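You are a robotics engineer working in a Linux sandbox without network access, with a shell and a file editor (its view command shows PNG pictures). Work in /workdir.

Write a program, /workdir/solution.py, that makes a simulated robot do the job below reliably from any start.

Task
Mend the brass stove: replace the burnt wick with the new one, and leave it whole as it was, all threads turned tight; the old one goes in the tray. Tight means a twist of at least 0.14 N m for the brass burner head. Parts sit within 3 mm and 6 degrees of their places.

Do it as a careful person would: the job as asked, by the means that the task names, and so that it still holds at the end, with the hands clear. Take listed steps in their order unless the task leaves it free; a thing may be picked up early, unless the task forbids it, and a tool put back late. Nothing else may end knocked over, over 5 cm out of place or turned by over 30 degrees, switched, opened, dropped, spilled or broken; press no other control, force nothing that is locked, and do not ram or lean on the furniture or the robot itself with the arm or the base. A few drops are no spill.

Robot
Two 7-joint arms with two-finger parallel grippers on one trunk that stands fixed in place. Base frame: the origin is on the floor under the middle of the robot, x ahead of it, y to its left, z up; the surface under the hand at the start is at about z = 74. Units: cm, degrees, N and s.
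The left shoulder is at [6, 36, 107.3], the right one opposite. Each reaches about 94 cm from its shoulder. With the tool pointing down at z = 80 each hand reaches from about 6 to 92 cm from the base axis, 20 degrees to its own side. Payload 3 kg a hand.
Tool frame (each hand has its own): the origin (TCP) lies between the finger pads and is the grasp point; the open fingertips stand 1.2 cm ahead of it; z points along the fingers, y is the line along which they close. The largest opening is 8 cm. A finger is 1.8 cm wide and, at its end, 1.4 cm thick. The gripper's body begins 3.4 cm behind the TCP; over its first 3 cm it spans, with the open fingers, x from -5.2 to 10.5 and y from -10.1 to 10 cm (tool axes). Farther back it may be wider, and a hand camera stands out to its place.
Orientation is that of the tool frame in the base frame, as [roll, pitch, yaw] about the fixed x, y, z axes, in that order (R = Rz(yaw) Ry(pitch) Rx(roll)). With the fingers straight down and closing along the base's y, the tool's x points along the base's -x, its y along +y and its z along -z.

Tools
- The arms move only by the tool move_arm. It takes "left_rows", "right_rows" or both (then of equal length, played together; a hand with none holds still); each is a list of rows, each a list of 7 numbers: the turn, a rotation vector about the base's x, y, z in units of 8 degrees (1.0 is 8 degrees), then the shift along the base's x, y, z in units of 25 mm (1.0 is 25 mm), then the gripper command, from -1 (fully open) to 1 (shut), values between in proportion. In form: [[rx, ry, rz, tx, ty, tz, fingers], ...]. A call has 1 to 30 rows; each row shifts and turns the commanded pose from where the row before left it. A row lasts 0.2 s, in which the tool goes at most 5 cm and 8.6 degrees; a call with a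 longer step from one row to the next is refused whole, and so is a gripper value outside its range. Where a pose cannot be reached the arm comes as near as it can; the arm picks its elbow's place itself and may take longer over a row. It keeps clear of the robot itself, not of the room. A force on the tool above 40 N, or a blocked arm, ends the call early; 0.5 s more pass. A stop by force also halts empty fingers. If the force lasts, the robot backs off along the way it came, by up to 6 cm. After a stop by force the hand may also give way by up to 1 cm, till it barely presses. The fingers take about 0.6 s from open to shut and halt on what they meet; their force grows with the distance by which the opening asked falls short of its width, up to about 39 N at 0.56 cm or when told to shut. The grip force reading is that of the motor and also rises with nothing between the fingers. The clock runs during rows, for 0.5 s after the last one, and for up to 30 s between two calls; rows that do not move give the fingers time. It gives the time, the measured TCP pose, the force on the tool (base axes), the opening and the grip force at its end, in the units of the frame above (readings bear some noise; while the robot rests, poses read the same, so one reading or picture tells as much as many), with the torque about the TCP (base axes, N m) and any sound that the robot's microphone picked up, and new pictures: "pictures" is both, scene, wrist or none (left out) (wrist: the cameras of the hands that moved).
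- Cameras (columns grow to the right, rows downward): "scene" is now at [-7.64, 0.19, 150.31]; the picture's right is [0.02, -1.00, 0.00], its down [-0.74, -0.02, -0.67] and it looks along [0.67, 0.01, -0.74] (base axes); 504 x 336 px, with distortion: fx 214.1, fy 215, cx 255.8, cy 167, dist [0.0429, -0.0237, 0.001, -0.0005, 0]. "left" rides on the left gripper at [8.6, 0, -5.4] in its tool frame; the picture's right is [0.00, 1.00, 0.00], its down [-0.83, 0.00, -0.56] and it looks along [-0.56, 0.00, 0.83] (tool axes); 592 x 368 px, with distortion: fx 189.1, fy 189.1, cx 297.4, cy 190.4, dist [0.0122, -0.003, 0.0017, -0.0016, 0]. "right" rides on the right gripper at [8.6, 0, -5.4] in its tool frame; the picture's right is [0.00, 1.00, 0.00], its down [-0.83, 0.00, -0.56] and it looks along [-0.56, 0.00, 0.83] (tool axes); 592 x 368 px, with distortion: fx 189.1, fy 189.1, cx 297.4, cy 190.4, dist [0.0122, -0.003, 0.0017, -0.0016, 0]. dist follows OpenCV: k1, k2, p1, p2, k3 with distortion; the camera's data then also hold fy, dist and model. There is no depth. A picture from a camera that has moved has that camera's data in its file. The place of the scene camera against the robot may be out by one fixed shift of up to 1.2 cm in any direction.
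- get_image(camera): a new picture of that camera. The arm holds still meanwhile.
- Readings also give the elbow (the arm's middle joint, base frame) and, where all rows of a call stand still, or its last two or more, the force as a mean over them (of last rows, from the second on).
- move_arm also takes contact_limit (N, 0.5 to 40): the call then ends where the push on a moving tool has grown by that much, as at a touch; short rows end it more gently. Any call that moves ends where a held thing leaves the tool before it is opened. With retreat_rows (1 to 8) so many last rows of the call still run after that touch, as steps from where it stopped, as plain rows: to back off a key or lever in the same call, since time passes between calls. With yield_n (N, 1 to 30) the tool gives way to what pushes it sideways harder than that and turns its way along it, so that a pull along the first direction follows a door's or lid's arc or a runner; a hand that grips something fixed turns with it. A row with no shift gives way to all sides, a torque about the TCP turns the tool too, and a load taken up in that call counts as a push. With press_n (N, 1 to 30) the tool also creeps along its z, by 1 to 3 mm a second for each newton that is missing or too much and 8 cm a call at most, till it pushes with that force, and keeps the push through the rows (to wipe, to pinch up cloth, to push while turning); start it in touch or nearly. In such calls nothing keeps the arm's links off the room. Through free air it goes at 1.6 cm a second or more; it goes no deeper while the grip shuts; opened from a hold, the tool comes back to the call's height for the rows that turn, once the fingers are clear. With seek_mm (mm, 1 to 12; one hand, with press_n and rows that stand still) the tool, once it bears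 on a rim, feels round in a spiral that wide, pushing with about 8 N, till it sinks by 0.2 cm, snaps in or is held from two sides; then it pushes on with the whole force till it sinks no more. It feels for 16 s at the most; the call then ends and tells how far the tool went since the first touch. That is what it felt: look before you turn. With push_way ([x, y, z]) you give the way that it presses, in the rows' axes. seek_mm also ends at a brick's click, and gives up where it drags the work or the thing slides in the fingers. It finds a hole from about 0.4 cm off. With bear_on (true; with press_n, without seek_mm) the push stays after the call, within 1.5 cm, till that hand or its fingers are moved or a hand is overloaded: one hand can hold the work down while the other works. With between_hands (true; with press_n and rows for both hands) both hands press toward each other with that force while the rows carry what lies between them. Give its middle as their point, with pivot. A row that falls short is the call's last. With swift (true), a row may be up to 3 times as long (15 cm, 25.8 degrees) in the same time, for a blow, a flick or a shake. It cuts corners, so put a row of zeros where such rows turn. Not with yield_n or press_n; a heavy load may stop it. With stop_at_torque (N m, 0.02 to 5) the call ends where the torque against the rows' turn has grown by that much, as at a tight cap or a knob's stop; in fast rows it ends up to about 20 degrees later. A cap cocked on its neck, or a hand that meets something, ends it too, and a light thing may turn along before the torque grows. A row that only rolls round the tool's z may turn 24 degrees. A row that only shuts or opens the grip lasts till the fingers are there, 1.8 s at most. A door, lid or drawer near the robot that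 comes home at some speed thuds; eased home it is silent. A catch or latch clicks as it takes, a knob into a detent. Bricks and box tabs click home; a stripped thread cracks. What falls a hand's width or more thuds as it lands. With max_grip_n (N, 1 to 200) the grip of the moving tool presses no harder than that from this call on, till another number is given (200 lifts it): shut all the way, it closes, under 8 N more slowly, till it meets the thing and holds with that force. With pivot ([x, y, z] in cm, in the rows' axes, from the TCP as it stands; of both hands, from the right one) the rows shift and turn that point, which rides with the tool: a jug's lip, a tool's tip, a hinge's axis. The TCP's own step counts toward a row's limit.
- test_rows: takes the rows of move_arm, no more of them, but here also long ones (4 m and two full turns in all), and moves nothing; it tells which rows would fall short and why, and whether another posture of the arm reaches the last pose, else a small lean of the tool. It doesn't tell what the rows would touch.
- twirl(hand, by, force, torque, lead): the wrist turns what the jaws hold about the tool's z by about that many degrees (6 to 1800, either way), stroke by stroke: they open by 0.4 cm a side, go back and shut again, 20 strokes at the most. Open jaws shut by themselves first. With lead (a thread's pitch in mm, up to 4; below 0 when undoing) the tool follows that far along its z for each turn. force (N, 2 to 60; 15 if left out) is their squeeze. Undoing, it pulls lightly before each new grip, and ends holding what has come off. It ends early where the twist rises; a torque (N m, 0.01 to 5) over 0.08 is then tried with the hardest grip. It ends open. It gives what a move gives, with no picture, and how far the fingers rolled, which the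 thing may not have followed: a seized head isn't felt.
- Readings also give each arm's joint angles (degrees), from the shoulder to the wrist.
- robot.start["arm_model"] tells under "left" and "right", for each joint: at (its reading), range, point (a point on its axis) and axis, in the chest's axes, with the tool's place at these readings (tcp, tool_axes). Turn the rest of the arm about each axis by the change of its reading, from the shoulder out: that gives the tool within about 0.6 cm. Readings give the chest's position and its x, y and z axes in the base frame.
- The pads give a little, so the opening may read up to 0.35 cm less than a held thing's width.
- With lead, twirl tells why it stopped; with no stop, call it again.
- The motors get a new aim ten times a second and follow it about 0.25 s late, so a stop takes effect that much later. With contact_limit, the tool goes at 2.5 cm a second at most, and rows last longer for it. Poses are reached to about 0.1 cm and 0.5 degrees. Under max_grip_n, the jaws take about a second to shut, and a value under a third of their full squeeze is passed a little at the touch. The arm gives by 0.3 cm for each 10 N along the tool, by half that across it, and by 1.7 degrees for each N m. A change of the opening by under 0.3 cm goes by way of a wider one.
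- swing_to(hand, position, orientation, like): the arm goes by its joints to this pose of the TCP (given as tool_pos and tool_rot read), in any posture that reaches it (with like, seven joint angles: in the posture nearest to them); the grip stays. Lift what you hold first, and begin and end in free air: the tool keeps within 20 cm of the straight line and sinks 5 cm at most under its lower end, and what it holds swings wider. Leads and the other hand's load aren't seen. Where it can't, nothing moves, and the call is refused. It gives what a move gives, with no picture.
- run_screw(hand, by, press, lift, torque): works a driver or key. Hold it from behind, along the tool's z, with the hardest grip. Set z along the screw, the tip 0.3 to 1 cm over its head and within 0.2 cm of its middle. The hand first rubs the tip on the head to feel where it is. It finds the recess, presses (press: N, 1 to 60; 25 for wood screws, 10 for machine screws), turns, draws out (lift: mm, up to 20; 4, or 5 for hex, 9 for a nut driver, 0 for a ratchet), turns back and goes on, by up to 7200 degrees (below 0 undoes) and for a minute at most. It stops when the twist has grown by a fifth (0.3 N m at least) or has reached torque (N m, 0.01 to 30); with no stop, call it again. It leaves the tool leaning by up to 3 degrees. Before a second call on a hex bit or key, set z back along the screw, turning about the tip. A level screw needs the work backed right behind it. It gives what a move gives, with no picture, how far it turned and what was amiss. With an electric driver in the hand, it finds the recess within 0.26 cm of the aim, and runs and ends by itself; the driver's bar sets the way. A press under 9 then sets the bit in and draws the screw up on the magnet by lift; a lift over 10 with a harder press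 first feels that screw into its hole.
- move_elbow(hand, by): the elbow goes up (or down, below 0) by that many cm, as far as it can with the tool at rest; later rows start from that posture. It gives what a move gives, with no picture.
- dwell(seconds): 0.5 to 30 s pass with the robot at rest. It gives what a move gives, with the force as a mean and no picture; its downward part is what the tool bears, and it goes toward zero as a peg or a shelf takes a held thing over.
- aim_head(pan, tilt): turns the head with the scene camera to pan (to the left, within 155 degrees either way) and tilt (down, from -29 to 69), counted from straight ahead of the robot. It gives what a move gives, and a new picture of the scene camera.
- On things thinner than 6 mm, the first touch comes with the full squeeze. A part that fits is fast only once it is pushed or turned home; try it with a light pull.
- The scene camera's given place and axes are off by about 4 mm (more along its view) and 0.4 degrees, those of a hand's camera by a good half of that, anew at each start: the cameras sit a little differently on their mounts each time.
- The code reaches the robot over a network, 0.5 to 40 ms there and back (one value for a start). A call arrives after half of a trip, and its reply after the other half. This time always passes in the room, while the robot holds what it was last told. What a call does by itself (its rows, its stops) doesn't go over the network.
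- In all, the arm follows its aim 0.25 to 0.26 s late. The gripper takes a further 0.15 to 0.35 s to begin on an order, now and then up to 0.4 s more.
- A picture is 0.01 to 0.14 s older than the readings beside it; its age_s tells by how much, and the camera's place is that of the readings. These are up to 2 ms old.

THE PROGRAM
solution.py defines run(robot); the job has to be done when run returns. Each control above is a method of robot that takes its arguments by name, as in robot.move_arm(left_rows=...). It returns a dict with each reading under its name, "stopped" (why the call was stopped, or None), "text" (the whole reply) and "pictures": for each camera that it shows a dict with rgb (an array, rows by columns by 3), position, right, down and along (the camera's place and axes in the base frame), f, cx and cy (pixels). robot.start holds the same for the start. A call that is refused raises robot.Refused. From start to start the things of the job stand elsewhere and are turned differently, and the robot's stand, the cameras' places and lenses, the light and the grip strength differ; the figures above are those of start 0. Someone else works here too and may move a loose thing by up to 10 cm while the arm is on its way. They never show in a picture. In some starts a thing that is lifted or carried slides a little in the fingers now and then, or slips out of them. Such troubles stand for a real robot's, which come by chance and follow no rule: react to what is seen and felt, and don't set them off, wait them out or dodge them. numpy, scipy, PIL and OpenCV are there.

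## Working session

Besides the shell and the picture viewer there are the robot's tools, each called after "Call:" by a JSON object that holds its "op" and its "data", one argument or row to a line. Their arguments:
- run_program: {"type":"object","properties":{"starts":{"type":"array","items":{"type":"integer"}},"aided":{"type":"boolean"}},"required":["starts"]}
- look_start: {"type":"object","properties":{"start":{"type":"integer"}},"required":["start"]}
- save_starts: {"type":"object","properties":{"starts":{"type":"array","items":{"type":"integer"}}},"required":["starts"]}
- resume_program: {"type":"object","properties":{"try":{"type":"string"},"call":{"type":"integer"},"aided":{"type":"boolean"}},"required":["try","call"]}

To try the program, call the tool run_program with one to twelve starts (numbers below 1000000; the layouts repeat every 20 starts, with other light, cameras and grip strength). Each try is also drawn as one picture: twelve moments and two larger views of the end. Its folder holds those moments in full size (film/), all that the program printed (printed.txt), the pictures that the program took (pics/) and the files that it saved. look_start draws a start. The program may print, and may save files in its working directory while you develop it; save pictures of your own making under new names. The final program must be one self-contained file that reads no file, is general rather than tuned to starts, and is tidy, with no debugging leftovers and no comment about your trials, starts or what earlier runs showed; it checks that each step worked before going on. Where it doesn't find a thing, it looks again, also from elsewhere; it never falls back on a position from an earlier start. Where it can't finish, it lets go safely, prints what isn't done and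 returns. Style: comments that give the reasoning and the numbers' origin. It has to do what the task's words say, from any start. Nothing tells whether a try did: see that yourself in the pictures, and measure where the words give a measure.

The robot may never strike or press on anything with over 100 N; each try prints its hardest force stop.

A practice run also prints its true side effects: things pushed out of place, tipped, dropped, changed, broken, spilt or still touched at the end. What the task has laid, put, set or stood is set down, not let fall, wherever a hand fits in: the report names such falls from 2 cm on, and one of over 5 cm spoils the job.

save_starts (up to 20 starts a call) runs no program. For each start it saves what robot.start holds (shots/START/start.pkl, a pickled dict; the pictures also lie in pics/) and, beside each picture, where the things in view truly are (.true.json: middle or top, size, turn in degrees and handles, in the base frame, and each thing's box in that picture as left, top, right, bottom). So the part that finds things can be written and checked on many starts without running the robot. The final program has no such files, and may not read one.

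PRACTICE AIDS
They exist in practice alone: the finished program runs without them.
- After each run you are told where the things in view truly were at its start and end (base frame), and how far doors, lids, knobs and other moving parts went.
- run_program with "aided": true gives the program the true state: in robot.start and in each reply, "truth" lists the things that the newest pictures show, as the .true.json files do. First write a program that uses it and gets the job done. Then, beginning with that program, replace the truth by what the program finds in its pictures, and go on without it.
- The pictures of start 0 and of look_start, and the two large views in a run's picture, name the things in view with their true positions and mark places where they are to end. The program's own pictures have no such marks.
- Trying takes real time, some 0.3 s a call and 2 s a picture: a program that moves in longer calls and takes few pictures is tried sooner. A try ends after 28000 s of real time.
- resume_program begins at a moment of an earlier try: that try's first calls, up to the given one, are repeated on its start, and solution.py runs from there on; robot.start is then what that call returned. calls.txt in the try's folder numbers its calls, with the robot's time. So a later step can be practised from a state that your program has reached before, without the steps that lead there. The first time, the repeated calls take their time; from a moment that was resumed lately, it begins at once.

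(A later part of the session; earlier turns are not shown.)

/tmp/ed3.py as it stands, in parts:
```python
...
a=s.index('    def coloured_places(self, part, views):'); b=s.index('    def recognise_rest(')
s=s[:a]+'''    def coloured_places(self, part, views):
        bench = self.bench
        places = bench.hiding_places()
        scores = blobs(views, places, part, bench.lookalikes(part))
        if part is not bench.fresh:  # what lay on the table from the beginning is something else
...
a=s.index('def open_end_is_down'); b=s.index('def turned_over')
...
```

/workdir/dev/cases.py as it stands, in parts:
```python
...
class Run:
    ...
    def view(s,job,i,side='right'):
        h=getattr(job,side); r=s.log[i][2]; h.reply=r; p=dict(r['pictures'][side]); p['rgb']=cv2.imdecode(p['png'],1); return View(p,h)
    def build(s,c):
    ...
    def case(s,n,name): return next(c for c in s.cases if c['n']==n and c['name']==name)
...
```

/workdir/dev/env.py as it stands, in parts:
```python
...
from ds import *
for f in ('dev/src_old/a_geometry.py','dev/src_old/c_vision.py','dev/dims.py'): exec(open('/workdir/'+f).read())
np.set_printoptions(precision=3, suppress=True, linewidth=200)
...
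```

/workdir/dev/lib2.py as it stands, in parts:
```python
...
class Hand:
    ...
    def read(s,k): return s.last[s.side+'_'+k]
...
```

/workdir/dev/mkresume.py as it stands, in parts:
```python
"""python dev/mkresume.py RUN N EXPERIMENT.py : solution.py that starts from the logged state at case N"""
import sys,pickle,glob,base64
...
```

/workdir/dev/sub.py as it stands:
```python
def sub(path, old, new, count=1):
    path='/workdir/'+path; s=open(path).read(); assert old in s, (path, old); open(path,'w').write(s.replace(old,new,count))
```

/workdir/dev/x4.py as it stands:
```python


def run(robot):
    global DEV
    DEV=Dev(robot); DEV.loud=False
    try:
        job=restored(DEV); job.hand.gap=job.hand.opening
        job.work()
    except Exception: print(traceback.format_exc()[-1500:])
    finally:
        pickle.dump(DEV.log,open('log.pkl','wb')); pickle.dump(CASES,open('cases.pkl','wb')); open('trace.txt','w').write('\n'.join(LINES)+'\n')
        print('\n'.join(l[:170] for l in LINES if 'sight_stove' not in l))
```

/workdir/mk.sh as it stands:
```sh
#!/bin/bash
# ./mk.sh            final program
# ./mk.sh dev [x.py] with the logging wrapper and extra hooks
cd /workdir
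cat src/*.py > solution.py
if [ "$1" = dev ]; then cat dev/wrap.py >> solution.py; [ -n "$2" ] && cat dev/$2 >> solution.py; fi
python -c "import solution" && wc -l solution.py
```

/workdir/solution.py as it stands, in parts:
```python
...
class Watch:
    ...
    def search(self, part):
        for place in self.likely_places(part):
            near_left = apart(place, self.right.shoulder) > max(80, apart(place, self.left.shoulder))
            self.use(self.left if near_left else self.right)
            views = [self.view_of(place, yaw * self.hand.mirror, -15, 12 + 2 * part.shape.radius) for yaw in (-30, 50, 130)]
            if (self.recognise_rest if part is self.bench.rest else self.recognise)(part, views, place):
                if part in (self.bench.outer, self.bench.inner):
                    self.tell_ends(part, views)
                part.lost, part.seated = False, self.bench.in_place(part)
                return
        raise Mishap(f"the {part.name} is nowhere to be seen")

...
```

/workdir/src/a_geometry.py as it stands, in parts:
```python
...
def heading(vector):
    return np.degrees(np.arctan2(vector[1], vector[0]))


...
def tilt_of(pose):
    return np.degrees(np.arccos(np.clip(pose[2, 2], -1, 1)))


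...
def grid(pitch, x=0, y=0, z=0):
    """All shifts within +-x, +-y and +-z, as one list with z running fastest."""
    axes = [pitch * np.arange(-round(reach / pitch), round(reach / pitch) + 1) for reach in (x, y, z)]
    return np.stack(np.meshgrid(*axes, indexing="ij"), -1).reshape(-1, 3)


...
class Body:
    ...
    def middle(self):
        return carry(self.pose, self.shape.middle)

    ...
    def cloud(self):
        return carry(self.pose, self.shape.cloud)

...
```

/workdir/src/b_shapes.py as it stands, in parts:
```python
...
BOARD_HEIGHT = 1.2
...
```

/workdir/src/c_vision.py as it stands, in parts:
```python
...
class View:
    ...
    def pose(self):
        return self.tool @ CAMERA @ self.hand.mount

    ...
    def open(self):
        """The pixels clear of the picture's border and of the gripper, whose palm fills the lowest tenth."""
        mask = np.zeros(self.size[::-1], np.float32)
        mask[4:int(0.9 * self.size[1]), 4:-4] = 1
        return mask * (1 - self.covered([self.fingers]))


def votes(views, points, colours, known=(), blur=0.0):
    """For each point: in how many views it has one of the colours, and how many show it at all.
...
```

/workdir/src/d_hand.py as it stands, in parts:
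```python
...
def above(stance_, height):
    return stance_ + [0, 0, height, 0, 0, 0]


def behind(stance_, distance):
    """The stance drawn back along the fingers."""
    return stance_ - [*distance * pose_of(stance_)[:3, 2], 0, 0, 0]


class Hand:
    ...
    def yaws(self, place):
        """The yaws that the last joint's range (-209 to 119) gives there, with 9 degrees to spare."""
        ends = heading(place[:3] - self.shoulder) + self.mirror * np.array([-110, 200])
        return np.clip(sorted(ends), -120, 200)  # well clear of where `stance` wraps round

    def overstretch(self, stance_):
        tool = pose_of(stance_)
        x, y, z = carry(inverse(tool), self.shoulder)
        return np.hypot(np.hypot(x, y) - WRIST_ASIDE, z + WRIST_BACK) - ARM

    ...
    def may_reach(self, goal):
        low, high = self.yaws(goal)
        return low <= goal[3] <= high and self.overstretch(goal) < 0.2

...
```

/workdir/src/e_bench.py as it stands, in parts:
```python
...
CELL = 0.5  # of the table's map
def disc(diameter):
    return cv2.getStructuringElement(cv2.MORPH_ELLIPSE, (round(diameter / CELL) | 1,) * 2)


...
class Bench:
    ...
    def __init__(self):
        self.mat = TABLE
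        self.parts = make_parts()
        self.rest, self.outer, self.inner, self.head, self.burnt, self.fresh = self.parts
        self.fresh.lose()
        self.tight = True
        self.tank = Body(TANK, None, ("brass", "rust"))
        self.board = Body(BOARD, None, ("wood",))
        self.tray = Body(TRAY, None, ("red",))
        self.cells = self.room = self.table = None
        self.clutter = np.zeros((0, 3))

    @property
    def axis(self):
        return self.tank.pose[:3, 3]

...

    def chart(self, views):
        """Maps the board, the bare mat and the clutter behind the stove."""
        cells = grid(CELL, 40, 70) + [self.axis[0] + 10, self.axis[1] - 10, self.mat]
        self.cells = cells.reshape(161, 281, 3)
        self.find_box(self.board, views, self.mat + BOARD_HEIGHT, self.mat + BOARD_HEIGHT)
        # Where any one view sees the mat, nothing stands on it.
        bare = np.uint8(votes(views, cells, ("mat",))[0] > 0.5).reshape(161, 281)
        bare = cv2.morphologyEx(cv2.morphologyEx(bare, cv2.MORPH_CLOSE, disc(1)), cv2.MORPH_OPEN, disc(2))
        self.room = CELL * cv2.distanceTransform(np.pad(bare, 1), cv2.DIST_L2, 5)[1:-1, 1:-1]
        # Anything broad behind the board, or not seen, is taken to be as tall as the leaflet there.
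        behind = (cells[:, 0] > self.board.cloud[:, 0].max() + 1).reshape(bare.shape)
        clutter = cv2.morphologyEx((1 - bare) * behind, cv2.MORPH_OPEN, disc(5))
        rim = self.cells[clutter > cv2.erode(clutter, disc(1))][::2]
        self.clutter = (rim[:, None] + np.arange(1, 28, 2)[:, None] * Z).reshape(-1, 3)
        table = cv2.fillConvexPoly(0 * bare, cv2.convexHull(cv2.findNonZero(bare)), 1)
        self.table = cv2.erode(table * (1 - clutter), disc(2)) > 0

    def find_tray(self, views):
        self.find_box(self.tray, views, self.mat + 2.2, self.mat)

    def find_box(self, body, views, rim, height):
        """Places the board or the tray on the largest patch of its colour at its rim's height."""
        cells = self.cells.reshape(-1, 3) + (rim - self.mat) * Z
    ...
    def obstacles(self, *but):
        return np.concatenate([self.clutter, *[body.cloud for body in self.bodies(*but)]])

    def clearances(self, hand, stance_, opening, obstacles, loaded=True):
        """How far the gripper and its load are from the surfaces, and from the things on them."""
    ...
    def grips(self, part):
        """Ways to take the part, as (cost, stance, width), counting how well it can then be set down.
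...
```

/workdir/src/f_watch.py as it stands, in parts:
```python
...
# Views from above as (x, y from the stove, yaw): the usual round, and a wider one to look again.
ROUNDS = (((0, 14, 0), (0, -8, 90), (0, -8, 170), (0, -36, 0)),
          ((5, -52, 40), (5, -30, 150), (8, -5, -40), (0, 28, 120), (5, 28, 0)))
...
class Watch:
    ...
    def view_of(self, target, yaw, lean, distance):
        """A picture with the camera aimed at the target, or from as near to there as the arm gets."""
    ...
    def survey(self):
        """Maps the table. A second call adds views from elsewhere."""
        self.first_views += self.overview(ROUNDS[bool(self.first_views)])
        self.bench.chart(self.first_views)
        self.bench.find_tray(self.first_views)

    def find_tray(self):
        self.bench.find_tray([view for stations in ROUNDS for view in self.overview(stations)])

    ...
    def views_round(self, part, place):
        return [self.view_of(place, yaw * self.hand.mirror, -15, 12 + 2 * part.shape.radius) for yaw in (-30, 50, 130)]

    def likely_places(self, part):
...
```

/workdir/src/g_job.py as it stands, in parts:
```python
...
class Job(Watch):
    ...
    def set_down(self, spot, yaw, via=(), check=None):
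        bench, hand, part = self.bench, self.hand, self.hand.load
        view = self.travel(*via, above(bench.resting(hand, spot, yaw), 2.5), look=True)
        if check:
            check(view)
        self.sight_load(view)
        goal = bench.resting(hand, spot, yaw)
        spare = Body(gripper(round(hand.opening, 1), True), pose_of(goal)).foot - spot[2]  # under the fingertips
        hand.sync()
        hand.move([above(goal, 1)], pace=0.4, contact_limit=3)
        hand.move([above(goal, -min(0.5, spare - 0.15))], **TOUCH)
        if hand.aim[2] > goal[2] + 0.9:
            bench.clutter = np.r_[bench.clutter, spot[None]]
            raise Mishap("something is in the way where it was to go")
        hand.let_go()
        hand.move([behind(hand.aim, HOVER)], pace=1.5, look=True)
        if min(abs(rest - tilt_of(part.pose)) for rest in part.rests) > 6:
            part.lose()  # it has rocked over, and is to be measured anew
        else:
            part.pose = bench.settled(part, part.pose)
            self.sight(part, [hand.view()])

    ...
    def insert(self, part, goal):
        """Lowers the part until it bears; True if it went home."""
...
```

```bash
cd /workdir && cat >> dev/cases.py <<'E'
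def charted(job,run):
    R=Run(run); m=int([l for l in open(f'/workdir/runs/{run}/trace.txt') if ' survey ' in l][0].split()[0][1:])
    idx=[i for i,(_,_,r) in enumerate(R.log[:m+1]) if not isinstance(r,str) and 'right' in r['pictures']][-4:]
    keep=job.right.reply; job.first_views=[R.view(job,i) for i in idx]; job.right.reply=keep
    b=job.bench; tank=b.tank.pose; b.tank.pose=[x for x in R.cases if x['n']>m][0]['bodies'][0][0]; b.chart(job.first_views); b.tank.pose=tank
E
cat > /tmp/v9.py <<'E'
exec(open('/workdir/dev/cases.py').read())
R=Run('019_start6'); c=R.case(12,'sight'); job,a=R.build(c); charted(job,'018_start6'); b=job.bench; h=job.right; p=a[0]
print(p.middle,tilt_of(p.pose),heading(p.pose[:3,2]))
ob=b.obstacles(p)
for cost,g,w in sorted(b.grips(p),key=lambda w:w[0]):
    print(round(cost,1),g,h.may_reach(g),h.yaws(g),h.overstretch(g),[np.round(b.clearances(h,above(behind(g,min(k,4.5)),max(0,k-4.5)),2.2,ob,False),1) for k in (0,4.5,14)])
im=np.uint8(np.dstack([np.clip(b.room*20,0,255),b.table*120,0*b.room]))
for q in b.clutter[::14]:
    i=np.int32((q[:2]-b.cells[0,0,:2])/CELL); im[i[0],i[1]]=(0,0,255)
i=np.int32((p.middle[:2]-b.cells[0,0,:2])/CELL); cv2.circle(im,(int(i[1]),int(i[0])),14,(255,255,255))
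cv2.imwrite('/workdir/view/out.png',cv2.resize(im[::-1,::-1],None,fx=3,fy=3,interpolation=0))
E
OMP_NUM_THREADS=1 python /tmp/v9.py
```

```text
[ 69.22 -51.37  78.8 ] 73.43387543944614 35.69533082720061
19.0 [ 73.45 -48.28  83.7   35.22  -0.75  43.43] False [-120.    189.68] 0.7519080662732023 [array([ 8.2, -1.4]), array([11.5, -3. ]), array([19.8,  0.3])]
22.3 [ 69.68 -50.94  85.86  35.41  -0.69  13.43] True [-120.   186.8] -11.188402359854763 [array([10.5, -0.2]), array([14.9, -0.1]), array([24.4,  1.6])]
22.6 [ 73.45 -48.28  83.7  215.22   0.75 -43.43] False [-120.    189.68] 0.7519080662732023 [array([ 4.9, -3.8]), array([ 8.1, -4.5]), array([17.6, -4.1])]
25.9 [ 69.68 -50.94  85.86 215.41   0.69 -13.43] False [-120.   186.8] -11.188402359854756 [array([10.5, -0.2]), array([14.9, -0.1]), array([22.9,  1.6])]
26.9 [ 69.68 -50.94  85.86  35.5   -0.68  -1.57] True [-120.   186.8] -14.938542526355597 [array([10.6, -0.2]), array([15.1, -0.1]), array([24.6,  2.4])]
30.5 [ 69.68 -50.94  85.86 215.5    0.68   1.57] False [-120.   186.8] -14.93854252635559 [array([10.6, -0.2]), array([15.1, -0.1]), array([24.6,  2.4])]
```

View /workdir/view/out.png

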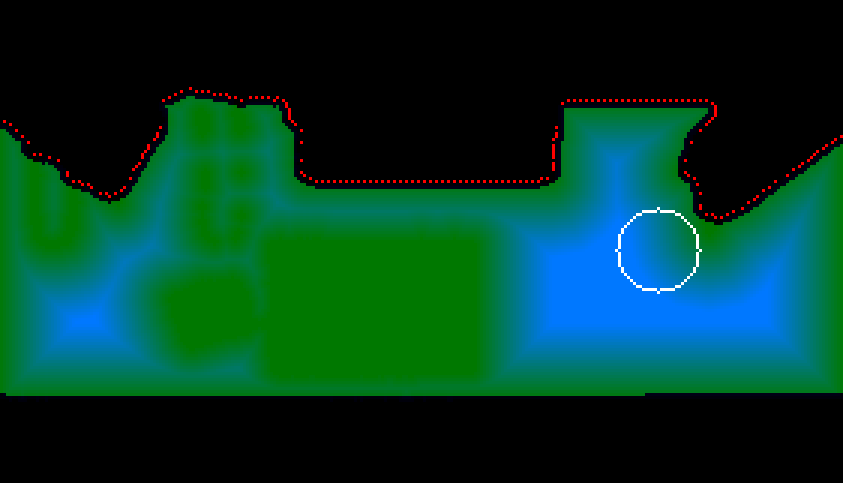

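```bash
cd /workdir && cat > /tmp/e4.py <<'E'
import sys; sys.path.insert(0,'/workdir/dev')
from sub import sub
A,B,C,D,E,F,G=['src/'+n for n in ('a_geometry.py','b_shapes.py','c_vision.py','d_hand.py','e_bench.py','f_watch.py','g_job.py')]
old=open('/workdir/'+E).read()
a=old.index('    def chart(self, views):'); b=old.index('    def find_tray')
new='''    def chart(self, views):
        """Lays a map round the stove and finds the board, the tray and the bare mat on it."""
        self.cells = (grid(CELL, 40, 70) + [self.axis[0] + 10, self.axis[1] - 10, self.mat]).reshape(161, 281, 3)
        self.bare = np.zeros(self.cells.shape[:2], np.uint8)
        self.find_box(self.board, views, self.mat + BOARD_HEIGHT, self.mat + BOARD_HEIGHT)
        self.note_mat(views)
        self.find_tray(views)

    def note_mat(self, views):
        """Where any one view sees the mat, nothing unknown stands on it."""
        self.bare |= votes(views, self.cells.reshape(-1, 3), ("mat",))[0].reshape(self.bare.shape) > 0.5
        bare = cv2.morphologyEx(cv2.morphologyEx(self.bare, cv2.MORPH_CLOSE, disc(1)), cv2.MORPH_OPEN, disc(2))
        self.room = CELL * cv2.distanceTransform(np.pad(bare, 1), cv2.DIST_L2, 5)[1:-1, 1:-1]
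        # Anything broad behind the board, or not seen, is taken to be as tall as the leaflet there.
        beyond = self.cells[..., 0] > self.board.cloud[:, 0].max() + 1
        clutter = cv2.morphologyEx((1 - bare) * beyond, cv2.MORPH_OPEN, disc(5))
        rim = self.cells[clutter > cv2.erode(clutter, disc(1))][::2]
        self.clutter = (rim[:, None] + np.arange(1, 28, 2)[:, None] * Z).reshape(-1, 3)
        table = cv2.fillConvexPoly(0 * bare, cv2.convexHull(cv2.findNonZero(bare)), 1)
        self.table = cv2.erode(table * (1 - clutter), disc(2)) > 0

'''
open('/workdir/'+E,'w').write(old[:a]+new+old[b:])
sub(E,'''        self.cells = self.room = self.table = None
        self.clutter = np.zeros((0, 3))
''','''        self.cells = self.bare = self.room = self.table = None
        self.clutter = np.zeros((0, 3))
        self.snags = np.zeros((0, 3))  # where something unseen was felt
''')
sub(E,"np.concatenate([self.clutter, *","np.concatenate([self.clutter, self.snags, *")
sub(G,"bench.clutter = np.r_[bench.clutter, spot[None]]","bench.snags = np.r_[bench.snags, spot[None]]")
sub(F,'''        self.bench.chart(self.first_views)
        self.bench.find_tray(self.first_views)
''','''        self.bench.chart(self.first_views)
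''')
sub(F,"(0, -8, 170), (0, -36, 0)),","(0, -8, 170), (5, -48, 130), (0, -36, 0)),")
sub(F,'''        return [self.view_of(place, yaw * self.hand.mirror, -15, 12 + 2 * part.shape.radius) for yaw in (-30, 50, 130)]
''','''        views = [self.view_of(place, yaw * self.hand.mirror, -15, 12 + 2 * part.shape.radius) for yaw in (-30, 50, 130)]
        self.bench.note_mat(views)
        return views
''')
sub('dev/mkresume.py',"b.chart(job.first_views); b.tank.pose=tank","tray=b.tray.pose; b.chart(job.first_views); b.tank.pose=tank; b.tray.pose=tray")
sub('dev/mkresume.py',"[-4:]","[-(4 if run<'020' else 5):]")
sub('dev/cases.py',"in r['pictures']][-4:]","in r['pictures']][-(4 if run<'020' else 5):]")
E
python /tmp/e4.py && sed -i "s/print('\\\\n'.join(l\[:170\] for l in LINES if 'sight_stove' not in l))/print('time',DEV.time)/" dev/x4.py && tail -2 dev/x4.py && python dev/mkresume.py 018_start6 280 x4.py && python -c "import solution"
```

```text
        pickle.dump(DEV.log,open('log.pkl','wb')); pickle.dump(CASES,open('cases.pkl','wb')); open('trace.txt','w').write('\n'.join(LINES)+'\n')
        print('time',DEV.time)
```

Call:
{"op": "resume_program", "data": {
  "try": "018_start6",
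  "call": 280,
  "aided": true
}}

```text
start 6: the program ran to its end; ended at 706 s after 46 calls; force stops 0; side effects: none; picture: runs/020_start6/film.png
truly, at the start (base frame, cm): new wick middle [51.2, -14.9, 75.8], turned -81.0 degrees; drilled outer cap middle [60.5, -2.0, 87.9], turned -90.0 degrees; three legged pot rest middle [60.6, -2.0, 84.6], turned -90.0 degrees; brass burner head middle [60.5, -2.0, 86.2], turned -90.0 degrees; burnt wick middle [60.5, -2.0, 82.6], turned -90.0 degrees; scrap tray top [58.5, 22.1, 74.4], turned -75.0 degrees; tray middle [58.5, 22.1, 75.3], turned -75.0 degrees; brass stove tank middle [59.7, -2.0, 80.1], turned -90.0 degrees; brass stove project board middle [59.5, -4.0, 75.0], turned -90.0 degrees; red lead middle [78.4, 21.0, 74.3]; grey lead middle [78.4, 35.0, 74.2]; brass stove leaflet middle [89.7, -13.3, 87.3], turned -90.0 degrees
truly, at the end (base frame, cm): new wick middle [60.6, -1.7, 82.6], turned -97.0 degrees; drilled outer cap middle [60.6, -1.7, 87.9], turned -89.0 degrees; three legged pot rest middle [60.7, -1.8, 84.6], turned -89.0 degrees; brass burner head middle [60.6, -1.7, 86.2], turned 7.0 degrees; burnt wick middle [58.7, 21.9, 75.0], turned -67.0 degrees; scrap tray top [58.6, 22.2, 74.4], turned -75.0 degrees; tray middle [58.6, 22.2, 75.3], turned -75.0 degrees; brass stove tank middle [59.9, -1.8, 80.1], turned -89.0 degrees; red lead middle [78.4, 21.0, 74.3]; brass stove project board middle [59.6, -4.0, 75.0], turned -90.0 degrees; grey lead middle [78.4, 35.0, 74.2]; red plug middle [90.2, 18.0, 74.6], turned -90.0 degrees; red plug middle [90.2, 24.0, 74.6], turned -90.0 degrees; grey plug middle [90.1, 32.0, 74.5], turned -90.0 degrees; yellow lead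 middle [78.3, 49.0, 74.3]; grey plug middle [90.1, 38.0, 74.5], turned -90.0 degrees
time 706.1
```

```bash
cd /workdir && cat runs/020_start6/trace.txt | cut -c1-200; sed -i "s/run<'020'/run<'021'/" dev/mkresume.py dev/cases.py
```

```text
#6 t623 recognise_rest pot rest near [ 58.88 -42.02  79.89] True (array([ 69.22, -51.38,  78.77]), 'ERR [ 0.32 -0.08 -0.43] tilt 73.4/76') [1.1] 4.5s
#12 t640 sight pot rest [ 68.89 -51.27  79.05] ERR [-0.01  0.03 -0.15] tilt 76.0/76 [1.35] 4.6s
#12 t640 search ======== pot rest [1.1, 1.35] 9.5s
#14 t649 sight pot rest [ 68.96 -51.25  79.05] ERR [ 0.06  0.05 -0.15] tilt 76.0/76 [1.32] 0.2s
#17 t653 grip pot rest at [ 69.67 -50.68  86.18  32.96   0.29  16.  ] F[-0.1 -0.3  0.7] T[ 0.04 -0.03  0.  ] op 0.59 [1.32] 0.3s
#20 t658 sight_load pot rest in hand [-5.42 -0.04  1.98] [ -89.6     0.29 -155.54] ERR [ 0.01  0.06 -0.02] tilt 0.1/0 [1.69, 1.68] 0.9s
#24 t665 sight pot rest [ 60.53 -54.1   80.95] ERR [-0.07 -0.   -0.05] tilt 0.0/0 [1.75] 0.3s
#24 t665 put_on ======== pot rest [1.69, 1.68, 1.75] 1.7s
#27 t671 sight pot rest [ 60.54 -54.13  80.95] ERR [-0.06 -0.03 -0.05] tilt 0.0/0 [1.73] 0.2s
#30 t675 grip pot rest at [ 62.56 -55.1   87.41 -27.6    0.    -0.  ] F[-0.3  0.9 -0.4] T[-0.04 -0.07 -0.01] op 0.50 [1.73] 0.4s
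#33 t682 sight_load pot rest in hand [0.08 0.01 0.04] [-0.06  0.01 -0.07] ERR [ 0.01 -0.02 -0.04] tilt 0.1/0 [1.56, 1.56] 1.3s
#33 t682 sight_stove [60.66 -1.78 75.17] yaw 1.2 ERR [ 0.03 -0.09] 0.2 [1.23] 0.4s
#38 t690 insert pot rest True miss [ 0.02 -0.02  0.02 -0.16  0.06  0.01] F[-0.6  0.2 -2.4] [] 0.0s
#42 t696 sight_stove [60.64 -1.72 75.17] yaw 1.3 ERR [-0.09  0.07] 0.3 [1.23] 1.4s
#42 t696 sight pot rest [60.68 -1.76 84.57] ERR [-0.02  0.04 -0.03] tilt 0.1/0 [1.63] 2.5s
#42 t696 put_on ======== pot rest [1.23, 1.23, 1.63] 6.4s
#46 t706 sight_tray  [] 0.0s
#46 t706 sight burnt wick [58.72 21.93 74.97] ERR [ 0.02  0.03 -0.03] tilt 0.0/0 [1.72] 0.3s
```

View /workdir/runs/020_start6/film.png

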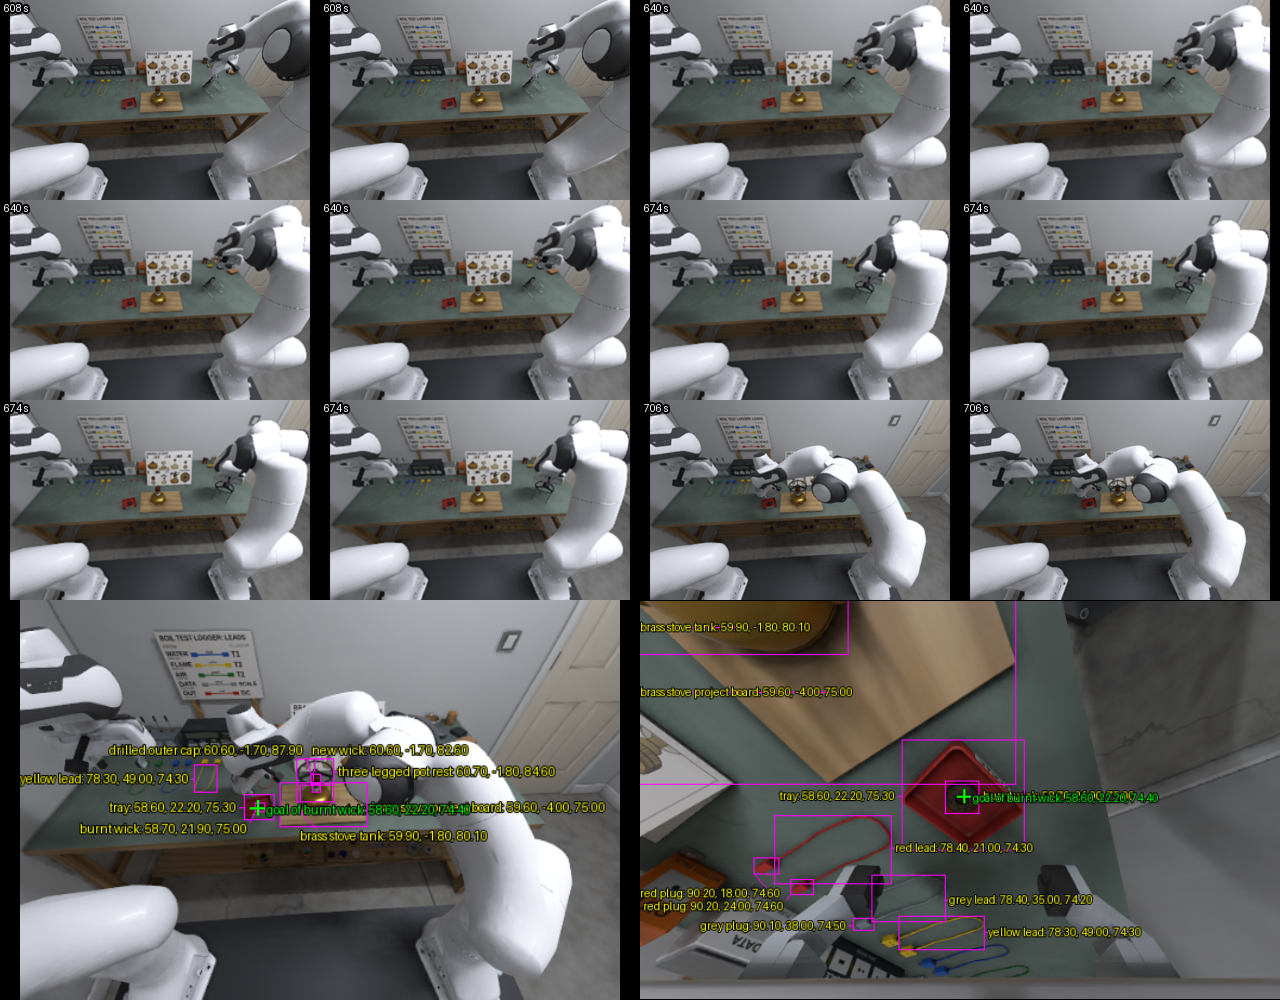

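```bash
cd /workdir && ./mk.sh dev
```

```text
1796 solution.py
```

Call:
{"op": "run_program", "data": {
  "starts": [13,14,15,16,17,18,19,26,28],
  "aided": true
}}

```text
start 13: the program ran to its end; ended at 650 s after 308 calls; force stops 0; side effects: none; picture: runs/021_start13/film.png
truly, at the start (base frame, cm): new wick middle [54.3, -20.8, 74.6], turned 123.0 degrees; drilled outer cap middle [60.5, 3.0, 87.9], turned -90.0 degrees; three legged pot rest middle [60.6, 3.0, 84.6], turned -90.0 degrees; brass burner head middle [60.5, 3.0, 86.2], turned -90.0 degrees; burnt wick middle [60.5, 3.0, 82.6], turned -90.0 degrees; scrap tray top [59.9, 29.9, 74.4], turned -108.0 degrees; brass stove tank middle [59.7, 3.0, 80.1], turned -90.0 degrees; brass stove project board middle [59.5, 1.0, 75.0], turned -90.0 degrees; tray middle [59.9, 29.9, 75.3], turned -108.0 degrees; red lead middle [78.4, 26.0, 74.3]
truly, at the end (base frame, cm): new wick middle [61.0, 4.0, 82.6], turned 123.0 degrees; drilled outer cap middle [61.1, 3.9, 87.9], turned -90.0 degrees; three legged pot rest middle [61.0, 3.9, 84.6], turned -87.0 degrees; brass burner head middle [61.0, 3.9, 86.2], turned -16.0 degrees; burnt wick middle [60.4, 29.6, 75.0], turned -106.0 degrees; scrap tray top [59.9, 29.9, 74.4], turned -108.0 degrees; tray middle [59.9, 29.9, 75.3], turned -108.0 degrees
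The wick is replaced, the stove is whole and tight, and the old wick is in the tray.
time 649.6 calls 308

start 14: the program ran to its end; ended at 641 s after 307 calls; force stops 0; side effects: none; picture: runs/021_start14/film.png
truly, at the start (base frame, cm): new wick middle [43.1, -24.1, 75.6], turned -37.0 degrees; drilled outer cap middle [55.5, -12.0, 87.9], turned -90.0 degrees; three legged pot rest middle [55.6, -12.0, 84.6], turned -90.0 degrees; brass burner head middle [55.5, -12.0, 86.2], turned -90.0 degrees; burnt wick middle [55.5, -12.0, 82.6], turned -90.0 degrees; scrap tray top [49.9, 13.1, 74.4], turned -57.0 degrees; red lead middle [73.4, 11.0, 74.3]; grey lead middle [73.4, 25.0, 74.2]; tray middle [49.9, 13.1, 75.3], turned -57.0 degrees; brass stove tank middle [54.7, -12.0, 80.1], turned -90.0 degrees; red plug middle [85.2, 14.0, 74.6], turned -90.0 degrees; grey plug middle [85.1, 22.0, 74.5], turned -90.0 degrees; red plug middle [85.2, 8.0, 74.6], turned -90.0 degrees; brass stove project board middle [54.5, -14.0, 75.0], turned -90.0 degrees; grey plug middle [85.1, 28.0, 74.5], turned -90.0 degrees; yellow lead middle [73.3, 39.0, 74.3]
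truly, at the end (base frame, cm): new wick middle [55.7, -11.5, 82.6], turned 153.0 degrees; drilled outer cap middle [55.7, -11.5, 87.9], turned -90.0 degrees; three legged pot rest middle [55.8, -11.5, 84.6], turned -86.0 degrees; brass burner head middle [55.7, -11.4, 86.2], turned -8.0 degrees; burnt wick middle [49.8, 13.0, 75.0], turned -107.0 degrees; scrap tray top [49.9, 13.1, 74.4], turned -57.0 degrees
Trying to discard the burnt wick: it slipped out of the fingers
Trying to search the burnt wick: stopped in row 1 (right hand): the held thing left the tool; the commanded pose is now the measured one
The wick is replaced, the stove is whole and tight, and the old wick is in the tray.
time 641.0 calls 307

start 15: the program ran to its end; ended at 606 s after 286 calls; force stops 0; side effects: none; picture: runs/021_start15/film.png
truly, at the start (base frame, cm): new wick middle [46.9, -19.1, 75.8], turned 50.0 degrees; drilled outer cap middle [55.5, -7.0, 87.9], turned -90.0 degrees; three legged pot rest middle [55.6, -7.0, 84.6], turned -90.0 degrees; brass burner head middle [55.5, -7.0, 86.2], turned -90.0 degrees; burnt wick middle [55.5, -7.0, 82.6], turned -90.0 degrees; scrap tray top [47.4, 16.2, 74.4], turned -95.0 degrees; tray middle [47.4, 16.2, 75.3], turned -95.0 degrees; red lead middle [73.4, 16.0, 74.3]; brass stove leaflet middle [86.2, -20.5, 87.3], turned -87.0 degrees; grey lead middle [73.4, 30.0, 74.2]; brass stove tank middle [54.7, -7.0, 80.1], turned -90.0 degrees; brass stove project board middle [54.5, -9.0, 75.0], turned -90.0 degrees
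truly, at the end (base frame, cm): new wick middle [55.6, -7.0, 82.6], turned 40.0 degrees; drilled outer cap middle [55.6, -6.9, 87.9], turned -89.0 degrees; three legged pot rest middle [55.7, -6.9, 84.6], turned -85.0 degrees; brass burner head middle [55.7, -6.9, 86.2], turned -26.0 degrees; burnt wick middle [47.6, 16.2, 75.0], turned -91.0 degrees; scrap tray top [47.4, 16.2, 74.4], turned -95.0 degrees
The wick is replaced, the stove is whole and tight, and the old wick is in the tray.
time 605.8 calls 286

start 16: the program ran to its end; ended at 687 s after 319 calls; force stops 0; side effects: none; picture: runs/021_start16/film.png
truly, at the start (base frame, cm): new wick middle [48.8, -18.9, 75.8], turned 99.0 degrees; drilled outer cap middle [60.5, -2.0, 87.9], turned -90.0 degrees; three legged pot rest middle [60.6, -2.0, 84.6], turned -90.0 degrees; brass burner head middle [60.5, -2.0, 86.2], turned -90.0 degrees; burnt wick middle [60.5, -2.0, 82.6], turned -90.0 degrees; scrap tray top [60.9, 23.3, 74.4], turned -85.0 degrees; tray middle [60.9, 23.3, 75.3], turned -85.0 degrees; brass stove tank middle [59.7, -2.0, 80.1], turned -90.0 degrees; red lead middle [78.4, 21.0, 74.3]
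truly, at the end (base frame, cm): new wick middle [60.7, -1.5, 82.6], turned 102.0 degrees; drilled outer cap middle [60.7, -1.5, 87.9], turned -90.0 degrees; three legged pot rest middle [60.8, -1.5, 84.6], turned -85.0 degrees; brass burner head middle [60.8, -1.5, 86.2], turned -14.0 degrees; burnt wick middle [61.0, 23.3, 75.0], turned -82.0 degrees; scrap tray top [60.9, 23.3, 74.4], turned -85.0 degrees
Trying to put on the inner cap: it does not sit in its place
Trying to put on the outer cap: it does not sit in its place
The wick is replaced, the stove is whole and tight, and the old wick is in the tray.
time 687.2 calls 319

start 17: the program ran to its end; ended at 1207 s after 516 calls; force stops 0; side effects: none; picture: runs/021_start17/film.png
truly, at the start (base frame, cm): new wick middle [47.2, -33.1, 74.6], turned -1.0 degrees; drilled outer cap middle [55.5, -7.0, 87.9], turned -90.0 degrees; three legged pot rest middle [55.6, -7.0, 84.6], turned -90.0 degrees; brass burner head middle [55.5, -7.0, 86.2], turned -90.0 degrees; burnt wick middle [55.5, -7.0, 82.6], turned -90.0 degrees; scrap tray top [54.8, 19.1, 74.4], turned -102.0 degrees; brass stove tank middle [54.7, -7.0, 80.1], turned -90.0 degrees; tray middle [54.8, 19.1, 75.3], turned -102.0 degrees; brass stove project board middle [54.5, -9.0, 75.0], turned -90.0 degrees; brass stove leaflet middle [87.5, -33.5, 87.3], turned -95.0 degrees; red lead middle [73.4, 16.0, 74.3]
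truly, at the end (base frame, cm): new wick middle [56.1, -7.1, 82.6], turned 4.0 degrees; drilled outer cap middle [56.1, -7.0, 87.9], turned -87.0 degrees; three legged pot rest middle [57.8, -59.1, 81.0], turned -115.0 degrees; brass burner head middle [56.0, -7.0, 86.2], turned -7.0 degrees; burnt wick middle [54.6, 18.9, 75.0], turned -98.0 degrees; scrap tray top [54.8, 19.2, 74.4], turned -102.0 degrees
Trying to put on the pot rest: it does not sit in its place
Trying to put on the pot rest: it does not sit in its place
Trying to put on the pot rest: it does not sit in its place
Trying to put on the pot rest: it does not sit in its place
Trying to put on the pot rest: it does not sit in its place
Trying to put on the pot rest: it does not sit in its place
Stopped, as 12 tries to put on the pot rest failed. Not done: the pot rest is not on the stove.
time 1206.5 calls 516

start 18: the program ran to its end; ended at 617 s after 292 calls; force stops 0; side effects: none; picture: runs/021_start18/film.png
truly, at the start (base frame, cm): new wick middle [46.3, -29.0, 74.6], turned -49.0 degrees; drilled outer cap middle [55.5, -7.0, 87.9], turned -90.0 degrees; three legged pot rest middle [55.6, -7.0, 84.6], turned -90.0 degrees; brass burner head middle [55.5, -7.0, 86.2], turned -90.0 degrees; burnt wick middle [55.5, -7.0, 82.6], turned -90.0 degrees; scrap tray top [48.0, 21.1, 74.4], turned -94.0 degrees; brass stove tank middle [54.7, -7.0, 80.1], turned -90.0 degrees; brass stove project board middle [54.5, -9.0, 75.0], turned -90.0 degrees; tray middle [48.0, 21.1, 75.3], turned -94.0 degrees; red lead middle [73.4, 16.0, 74.3]; grey lead middle [73.4, 30.0, 74.2]; brass stove leaflet middle [87.7, -19.2, 87.3], turned -80.0 degrees; red plug middle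 [85.2, 19.0, 74.6], turned -90.0 degrees
truly, at the end (base frame, cm): new wick middle [55.6, -6.1, 82.6], turned -107.0 degrees; drilled outer cap middle [55.6, -6.2, 87.9], turned -90.0 degrees; three legged pot rest middle [55.8, -6.1, 84.6], turned -85.0 degrees; brass burner head middle [55.7, -6.1, 86.2], turned -12.0 degrees; burnt wick middle [48.4, 20.8, 75.0], turned -91.0 degrees; scrap tray top [48.0, 21.1, 74.4], turned -93.0 degrees
The wick is replaced, the stove is whole and tight, and the old wick is in the tray.
time 617.2 calls 292

start 19: the program ran to its end; ended at 649 s after 299 calls; force stops 0; side effects: none; picture: runs/021_start19/film.png
truly, at the start (base frame, cm): new wick middle [67.7, -14.0, 75.8], turned -11.0 degrees; drilled outer cap middle [65.5, -2.0, 87.9], turned -90.0 degrees; three legged pot rest middle [65.6, -2.0, 84.6], turned -90.0 degrees; brass burner head middle [65.5, -2.0, 86.2], turned -90.0 degrees; burnt wick middle [65.5, -2.0, 82.6], turned -90.0 degrees; scrap tray top [60.6, 24.2, 74.4], turned -83.0 degrees; tray middle [60.6, 24.2, 75.3], turned -83.0 degrees; brass stove tank middle [64.7, -2.0, 80.1], turned -90.0 degrees
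truly, at the end (base frame, cm): new wick middle [65.6, -1.4, 82.6], turned -84.0 degrees; drilled outer cap middle [65.6, -1.3, 87.9], turned -90.0 degrees; three legged pot rest middle [65.7, -1.3, 84.6], turned -83.0 degrees; brass burner head middle [65.7, -1.3, 86.2], turned -7.0 degrees; burnt wick middle [60.9, 24.1, 75.0], turned -78.0 degrees; scrap tray top [60.7, 24.2, 74.4], turned -83.0 degrees
The wick is replaced, the stove is whole and tight, and the old wick is in the tray.
time 649.1 calls 299

start 26: the program ran to its end; ended at 658 s after 315 calls; force stops 0; side effects: none; picture: runs/021_start26/film.png
truly, at the start (base frame, cm): new wick middle [51.2, -14.9, 75.8], turned -81.0 degrees; drilled outer cap middle [60.5, -2.0, 87.9], turned -90.0 degrees; three legged pot rest middle [60.6, -2.0, 84.6], turned -90.0 degrees; brass burner head middle [60.5, -2.0, 86.2], turned -90.0 degrees; burnt wick middle [60.5, -2.0, 82.6], turned -90.0 degrees; scrap tray top [58.5, 22.1, 74.4], turned -75.0 degrees; tray middle [58.5, 22.1, 75.3], turned -75.0 degrees
truly, at the end (base frame, cm): new wick middle [60.8, -1.6, 82.6], turned -92.0 degrees; drilled outer cap middle [60.9, -1.6, 87.9], turned -90.0 degrees; three legged pot rest middle [61.0, -1.6, 84.6], turned -84.0 degrees; brass burner head middle [60.9, -1.6, 86.2], turned -12.0 degrees; burnt wick middle [58.6, 22.0, 75.0], turned -73.0 degrees; scrap tray top [58.6, 22.2, 74.4], turned -75.0 degrees
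Trying to put on the inner cap: the inner cap is not where it was
The wick is replaced, the stove is whole and tight, and the old wick is in the tray.
time 658.0 calls 315

start 28: the program ran to its end; ended at 612 s after 288 calls; force stops 0; side effects: none; picture: runs/021_start28/film.png
truly, at the start (base frame, cm): new wick middle [46.3, -27.0, 74.6], turned -125.0 degrees; drilled outer cap middle [60.5, -12.0, 87.9], turned -90.0 degrees; three legged pot rest middle [60.6, -12.0, 84.6], turned -90.0 degrees; brass burner head middle [60.5, -12.0, 86.2], turned -90.0 degrees; burnt wick middle [60.5, -12.0, 82.6], turned -90.0 degrees; scrap tray top [58.4, 16.1, 74.4], turned -120.0 degrees; tray middle [58.4, 16.1, 75.3], turned -120.0 degrees; red lead middle [78.4, 11.0, 74.3]; brass stove tank middle [59.7, -12.0, 80.1], turned -90.0 degrees; grey lead middle [78.4, 25.0, 74.2]; brass stove project board middle [59.5, -14.0, 75.0], turned -90.0 degrees; red plug middle [90.2, 14.0, 74.6], turned -90.0 degrees; red plug middle [90.2, 8.0, 74.6], turned -90.0 degrees; grey plug middle [90.1, 22.0, 74.5], turned -90.0 degrees
truly, at the end (base frame, cm): new wick middle [60.9, -11.8, 82.6], turned -124.0 degrees; drilled outer cap middle [60.9, -11.7, 87.9], turned -90.0 degrees; three legged pot rest middle [61.0, -11.7, 84.6], turned -82.0 degrees; brass burner head middle [61.0, -11.7, 86.2], turned -14.0 degrees; burnt wick middle [58.5, 15.8, 75.0], turned -115.0 degrees; scrap tray top [58.4, 16.1, 74.4], turned -120.0 degrees
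The wick is replaced, the stove is whole and tight, and the old wick is in the tray.
time 612.2 calls 288
```

```bash
cd /workdir; grep -n "rest\|RAISED" runs/021_start17/trace.txt | cut -c1-200 | sed -n 6,32p; echo; grep -B4 -A3 RAISED runs/021_start16/trace.txt | cut -c1-200; echo;  grep -B2 -A3 RAISED runs/021_start14/trace.txt | cut -c1-200
```

```text
129:#265 t570 sight pot rest [ 57.5  -58.88  80.98] ERR [ 0.    0.02 -0.02] tilt 0.0/0 [1.75] 0.3s
130:#268 t574 grip pot rest at [ 59.66 -58.91  87.26   0.5   -0.2   -0.3 ] F[ 0.4 -0.1 -0.8] T[-0.01  0.02 -0.05] op 0.48 [1.75] 0.5s
131:#271 t581 sight_load pot rest in hand [ 0.01 -0.01 -0.13] [-0.04  0.23 -0.09] ERR [-0.02 -0.   -0.01] tilt 0.4/0 [1.58, 1.58] 1.6s
133:#276 t590 insert pot rest True miss [ 0.02 -0.05 -0.28  0.09 -0.26 -0.37] F[-0.4  0.4 -1.7] [] 0.0s
135:#280 t597 sight pot rest [56.16 -7.21 83.5 ] ERR [-0.04 -0.01  0.  ] tilt 0.1/0 [1.62] 2.5s
136:#280 t597 put_on ['pot rest'] RAISED Mishap it does not sit in its place [1.09, 1.01, 1.62]
137:#286 t612 recognise_rest pot rest near [56.03 -7.03 84.58] True (array([56.08, -7.14, 83.48]), 'ERR [-0.12  0.06 -0.02] tilt 0.3/0') [1.61] 11.6s
138:#292 t636 sight pot rest [56.1  -7.15 83.48] ERR [-0.1   0.05 -0.02] tilt 0.3/0 [1.62] 6.9s
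139:#292 t636 search ======== pot rest [1.61, 1.62] 19.1s
140:#294 t649 sight pot rest [56.14 -7.19 83.48] ERR [-0.06  0.01 -0.02] tilt 0.3/0 [1.49] 0.4s
141:#297 t654 grip pot rest at [ 53.19  -8.43  89.91  21.7    0.   -30.  ] F[-0.4  0.1  1.2] T[-0.01 -0.03  0.04] op 0.49 [1.49] 0.5s
142:#300 t661 sight_load pot rest in hand [-0.85 -0.02  0.53] [ 45.76   0.02 173.94] ERR [-0.03 -0.01  0.03] tilt 0.7/0 [1.31, 1.31] 1.7s
143:#304 t669 sight pot rest [ 57.35 -59.1   80.98] ERR [-0.05  0.   -0.02] tilt 0.0/0 [1.6] 0.3s
144:#304 t669 put_on ======== pot rest [1.31, 1.31, 1.6] 3.1s
145:#308 t682 sight pot rest [ 57.33 -59.11  80.98] ERR [-0.07 -0.01 -0.02] tilt 0.0/0 [1.6] 0.3s
146:#311 t687 grip pot rest at [ 59.02 -60.21  87.45 -37.7   -0.1   -0.2 ] F[0.2 0.2 0.1] T[ 0.04 -0.01  0.  ] op 0.49 [1.6] 0.4s
147:#314 t694 sight_load pot rest in hand [-0.15 -0.01  0.06] [-0.06  0.07 -0.12] ERR [0.01 0.05 0.03] tilt 0.3/0 [1.6, 1.6] 1.5s
149:#319 t702 insert pot rest True miss [-0.09 -0.05 -0.43 -0.03  0.06 -0.43] F[-0.6 -0.8 -1. ] [] 0.0s
151:#323 t709 sight pot rest [56.04 -7.22 83.53] ERR [-0.06 -0.02  0.03] tilt 0.2/0 [1.63] 2.3s
152:#323 t709 put_on ['pot rest'] RAISED Mishap it does not sit in its place [1.16, 1.02, 1.63]
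153:#329 t724 recognise_rest pot rest near [56.02 -7.03 84.58] True (array([56.02, -7.18, 83.47]), 'ERR [-0.08  0.02 -0.03] tilt 0.2/0') [1.63] 9.6s
154:#335 t746 sight pot rest [56.01 -7.17 83.49] ERR [-0.09  0.03 -0.01] tilt 0.2/0 [1.62] 7.8s
155:#335 t746 search ======== pot rest [1.63, 1.62] 17.9s
156:#337 t760 sight pot rest [55.99 -7.28 83.49] ERR [-0.11 -0.08 -0.01] tilt 0.2/0 [1.46] 0.4s
157:#340 t764 grip pot rest at [ 53.15  -8.58  89.88  25.31   0.36 -30.1 ] F[ 0.3  0.2 -0.2] T[0.02 0.   0.02] op 0.48 [1.46] 0.5s
158:#343 t772 sight_load pot rest in hand [-0.85 -0.02  0.46] [ 45.58   0.01 173.98] ERR [-0.04 -0.01  0.  ] tilt 0.6/0 [1.3, 1.3] 1.5s
159:#347 t780 sight pot rest [ 57.11 -58.99  80.98] ERR [-0.09  0.01 -0.02] tilt 0.0/0 [1.57] 0.3s

#259 t560 sight_stove [60.77 -1.49 75.2 ] yaw 5.1 ERR [-0.06 -0.06] 0.1 [1.15] 0.4s
#264 t566 insert inner cap True miss [-0.   -0.03  0.   -0.23  0.1  -0.  ] F[ 0.3 -0.3  0.8] [] 0.0s
#268 t572 sight_stove [60.77 -1.48 75.2 ] yaw 5.3 ERR [-0.06 -0.05] 0.3 [1.11] 0.9s
#268 t572 sight inner cap [60.64 -1.37 87.5 ] ERR [-0.06  0.13 -0.  ] tilt 8.8/0 [1.19] 0.4s
#268 t572 put_on ['inner cap'] RAISED Mishap it does not sit in its place [1.15, 1.11, 1.19]
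#274 t585 recognise inner cap near [60.77 -1.48 87.48] True (array([60.72, -1.51, 87.53]), 1, 'ERR [ 0.02 -0.01  0.03] tilt 0.6/0') [1.8, 0.0] 5.9s
#274 t585 search ======== inner cap [1.8, 0.0] 6.3s
#276 t597 sight outer cap [ 60.6  -26.01  75.45] ERR [ 0.1  -0.01  0.05] tilt 0.0/0 [1.56] 0.1s
--
#282 t607 sight_stove [60.77 -1.48 75.2 ] yaw 5.1 ERR [-0.06 -0.06] 0.1 [1.15] 0.4s
#287 t614 insert outer cap True miss [-0.01  0.01 -0.02  0.18 -0.1   0.  ] F[-0.6 -0.1  0.3] [] 0.0s
#291 t620 sight_stove [60.76 -1.45 75.2 ] yaw 5.3 ERR [-0.06 -0.02] 0.3 [1.13] 1.1s
#291 t620 sight outer cap [60.79 -1.4  87.75] ERR [ 0.09  0.1  -0.15] tilt 5.7/0 [1.86] 0.4s
#291 t620 put_on ['outer cap'] RAISED Mishap it does not sit in its place [1.15, 1.13, 1.86]
#297 t633 recognise outer cap near [60.76 -1.45 87.85] True (array([60.68, -1.47, 87.81]), 2, 'ERR [-0.02  0.03 -0.09] tilt 1.7/0') [1.84, 0.0] 5.3s
#297 t633 search ======== outer cap [1.84, 0.0] 5.7s
#299 t644 sight pot rest [ 60.5  -54.    80.99] ERR [ 0.   -0.   -0.01] tilt 0.0/0 [1.66] 0.3s

#139 t323 sight burnt wick [ 55.79 -11.63  82.6 ] ERR [-0.01 -0.03 -0.  ] tilt 0.0/0 [1.69] 0.1s
#142 t328 grip burnt wick at [ 55.75 -11.51  83.67   0.4    0.1   -0.  ] F[-0.2  0.2  2.6] T[ 0.03  0.01 -0.05] op 3.71 [1.2, 1.69] 0.4s
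#143 t330 discard ['burnt wick'] RAISED Mishap it slipped out of the fingers [1.2, 1.69]
#145 t331 search ['burnt wick'] RAISED Mishap stopped in row 1 (right hand): the held thing left the tool; the commanded pose is now the measured one []
#151 t340 recognise burnt wick near [ 55.77 -11.64  82.6 ] True (array([ 55.88, -11.39,  82.74]), 12, 'ERR [-0.02  0.11  0.14] tilt 11.8/0') [1.67, 0.0] 3.1s
#151 t340 search ======== burnt wick [1.67, 0.0] 3.4s
#153 t347 sight burnt wick [ 55.89 -11.44  82.74] ERR [-0.01  0.06  0.14] tilt 11.8/0 [1.65] 0.1s
```

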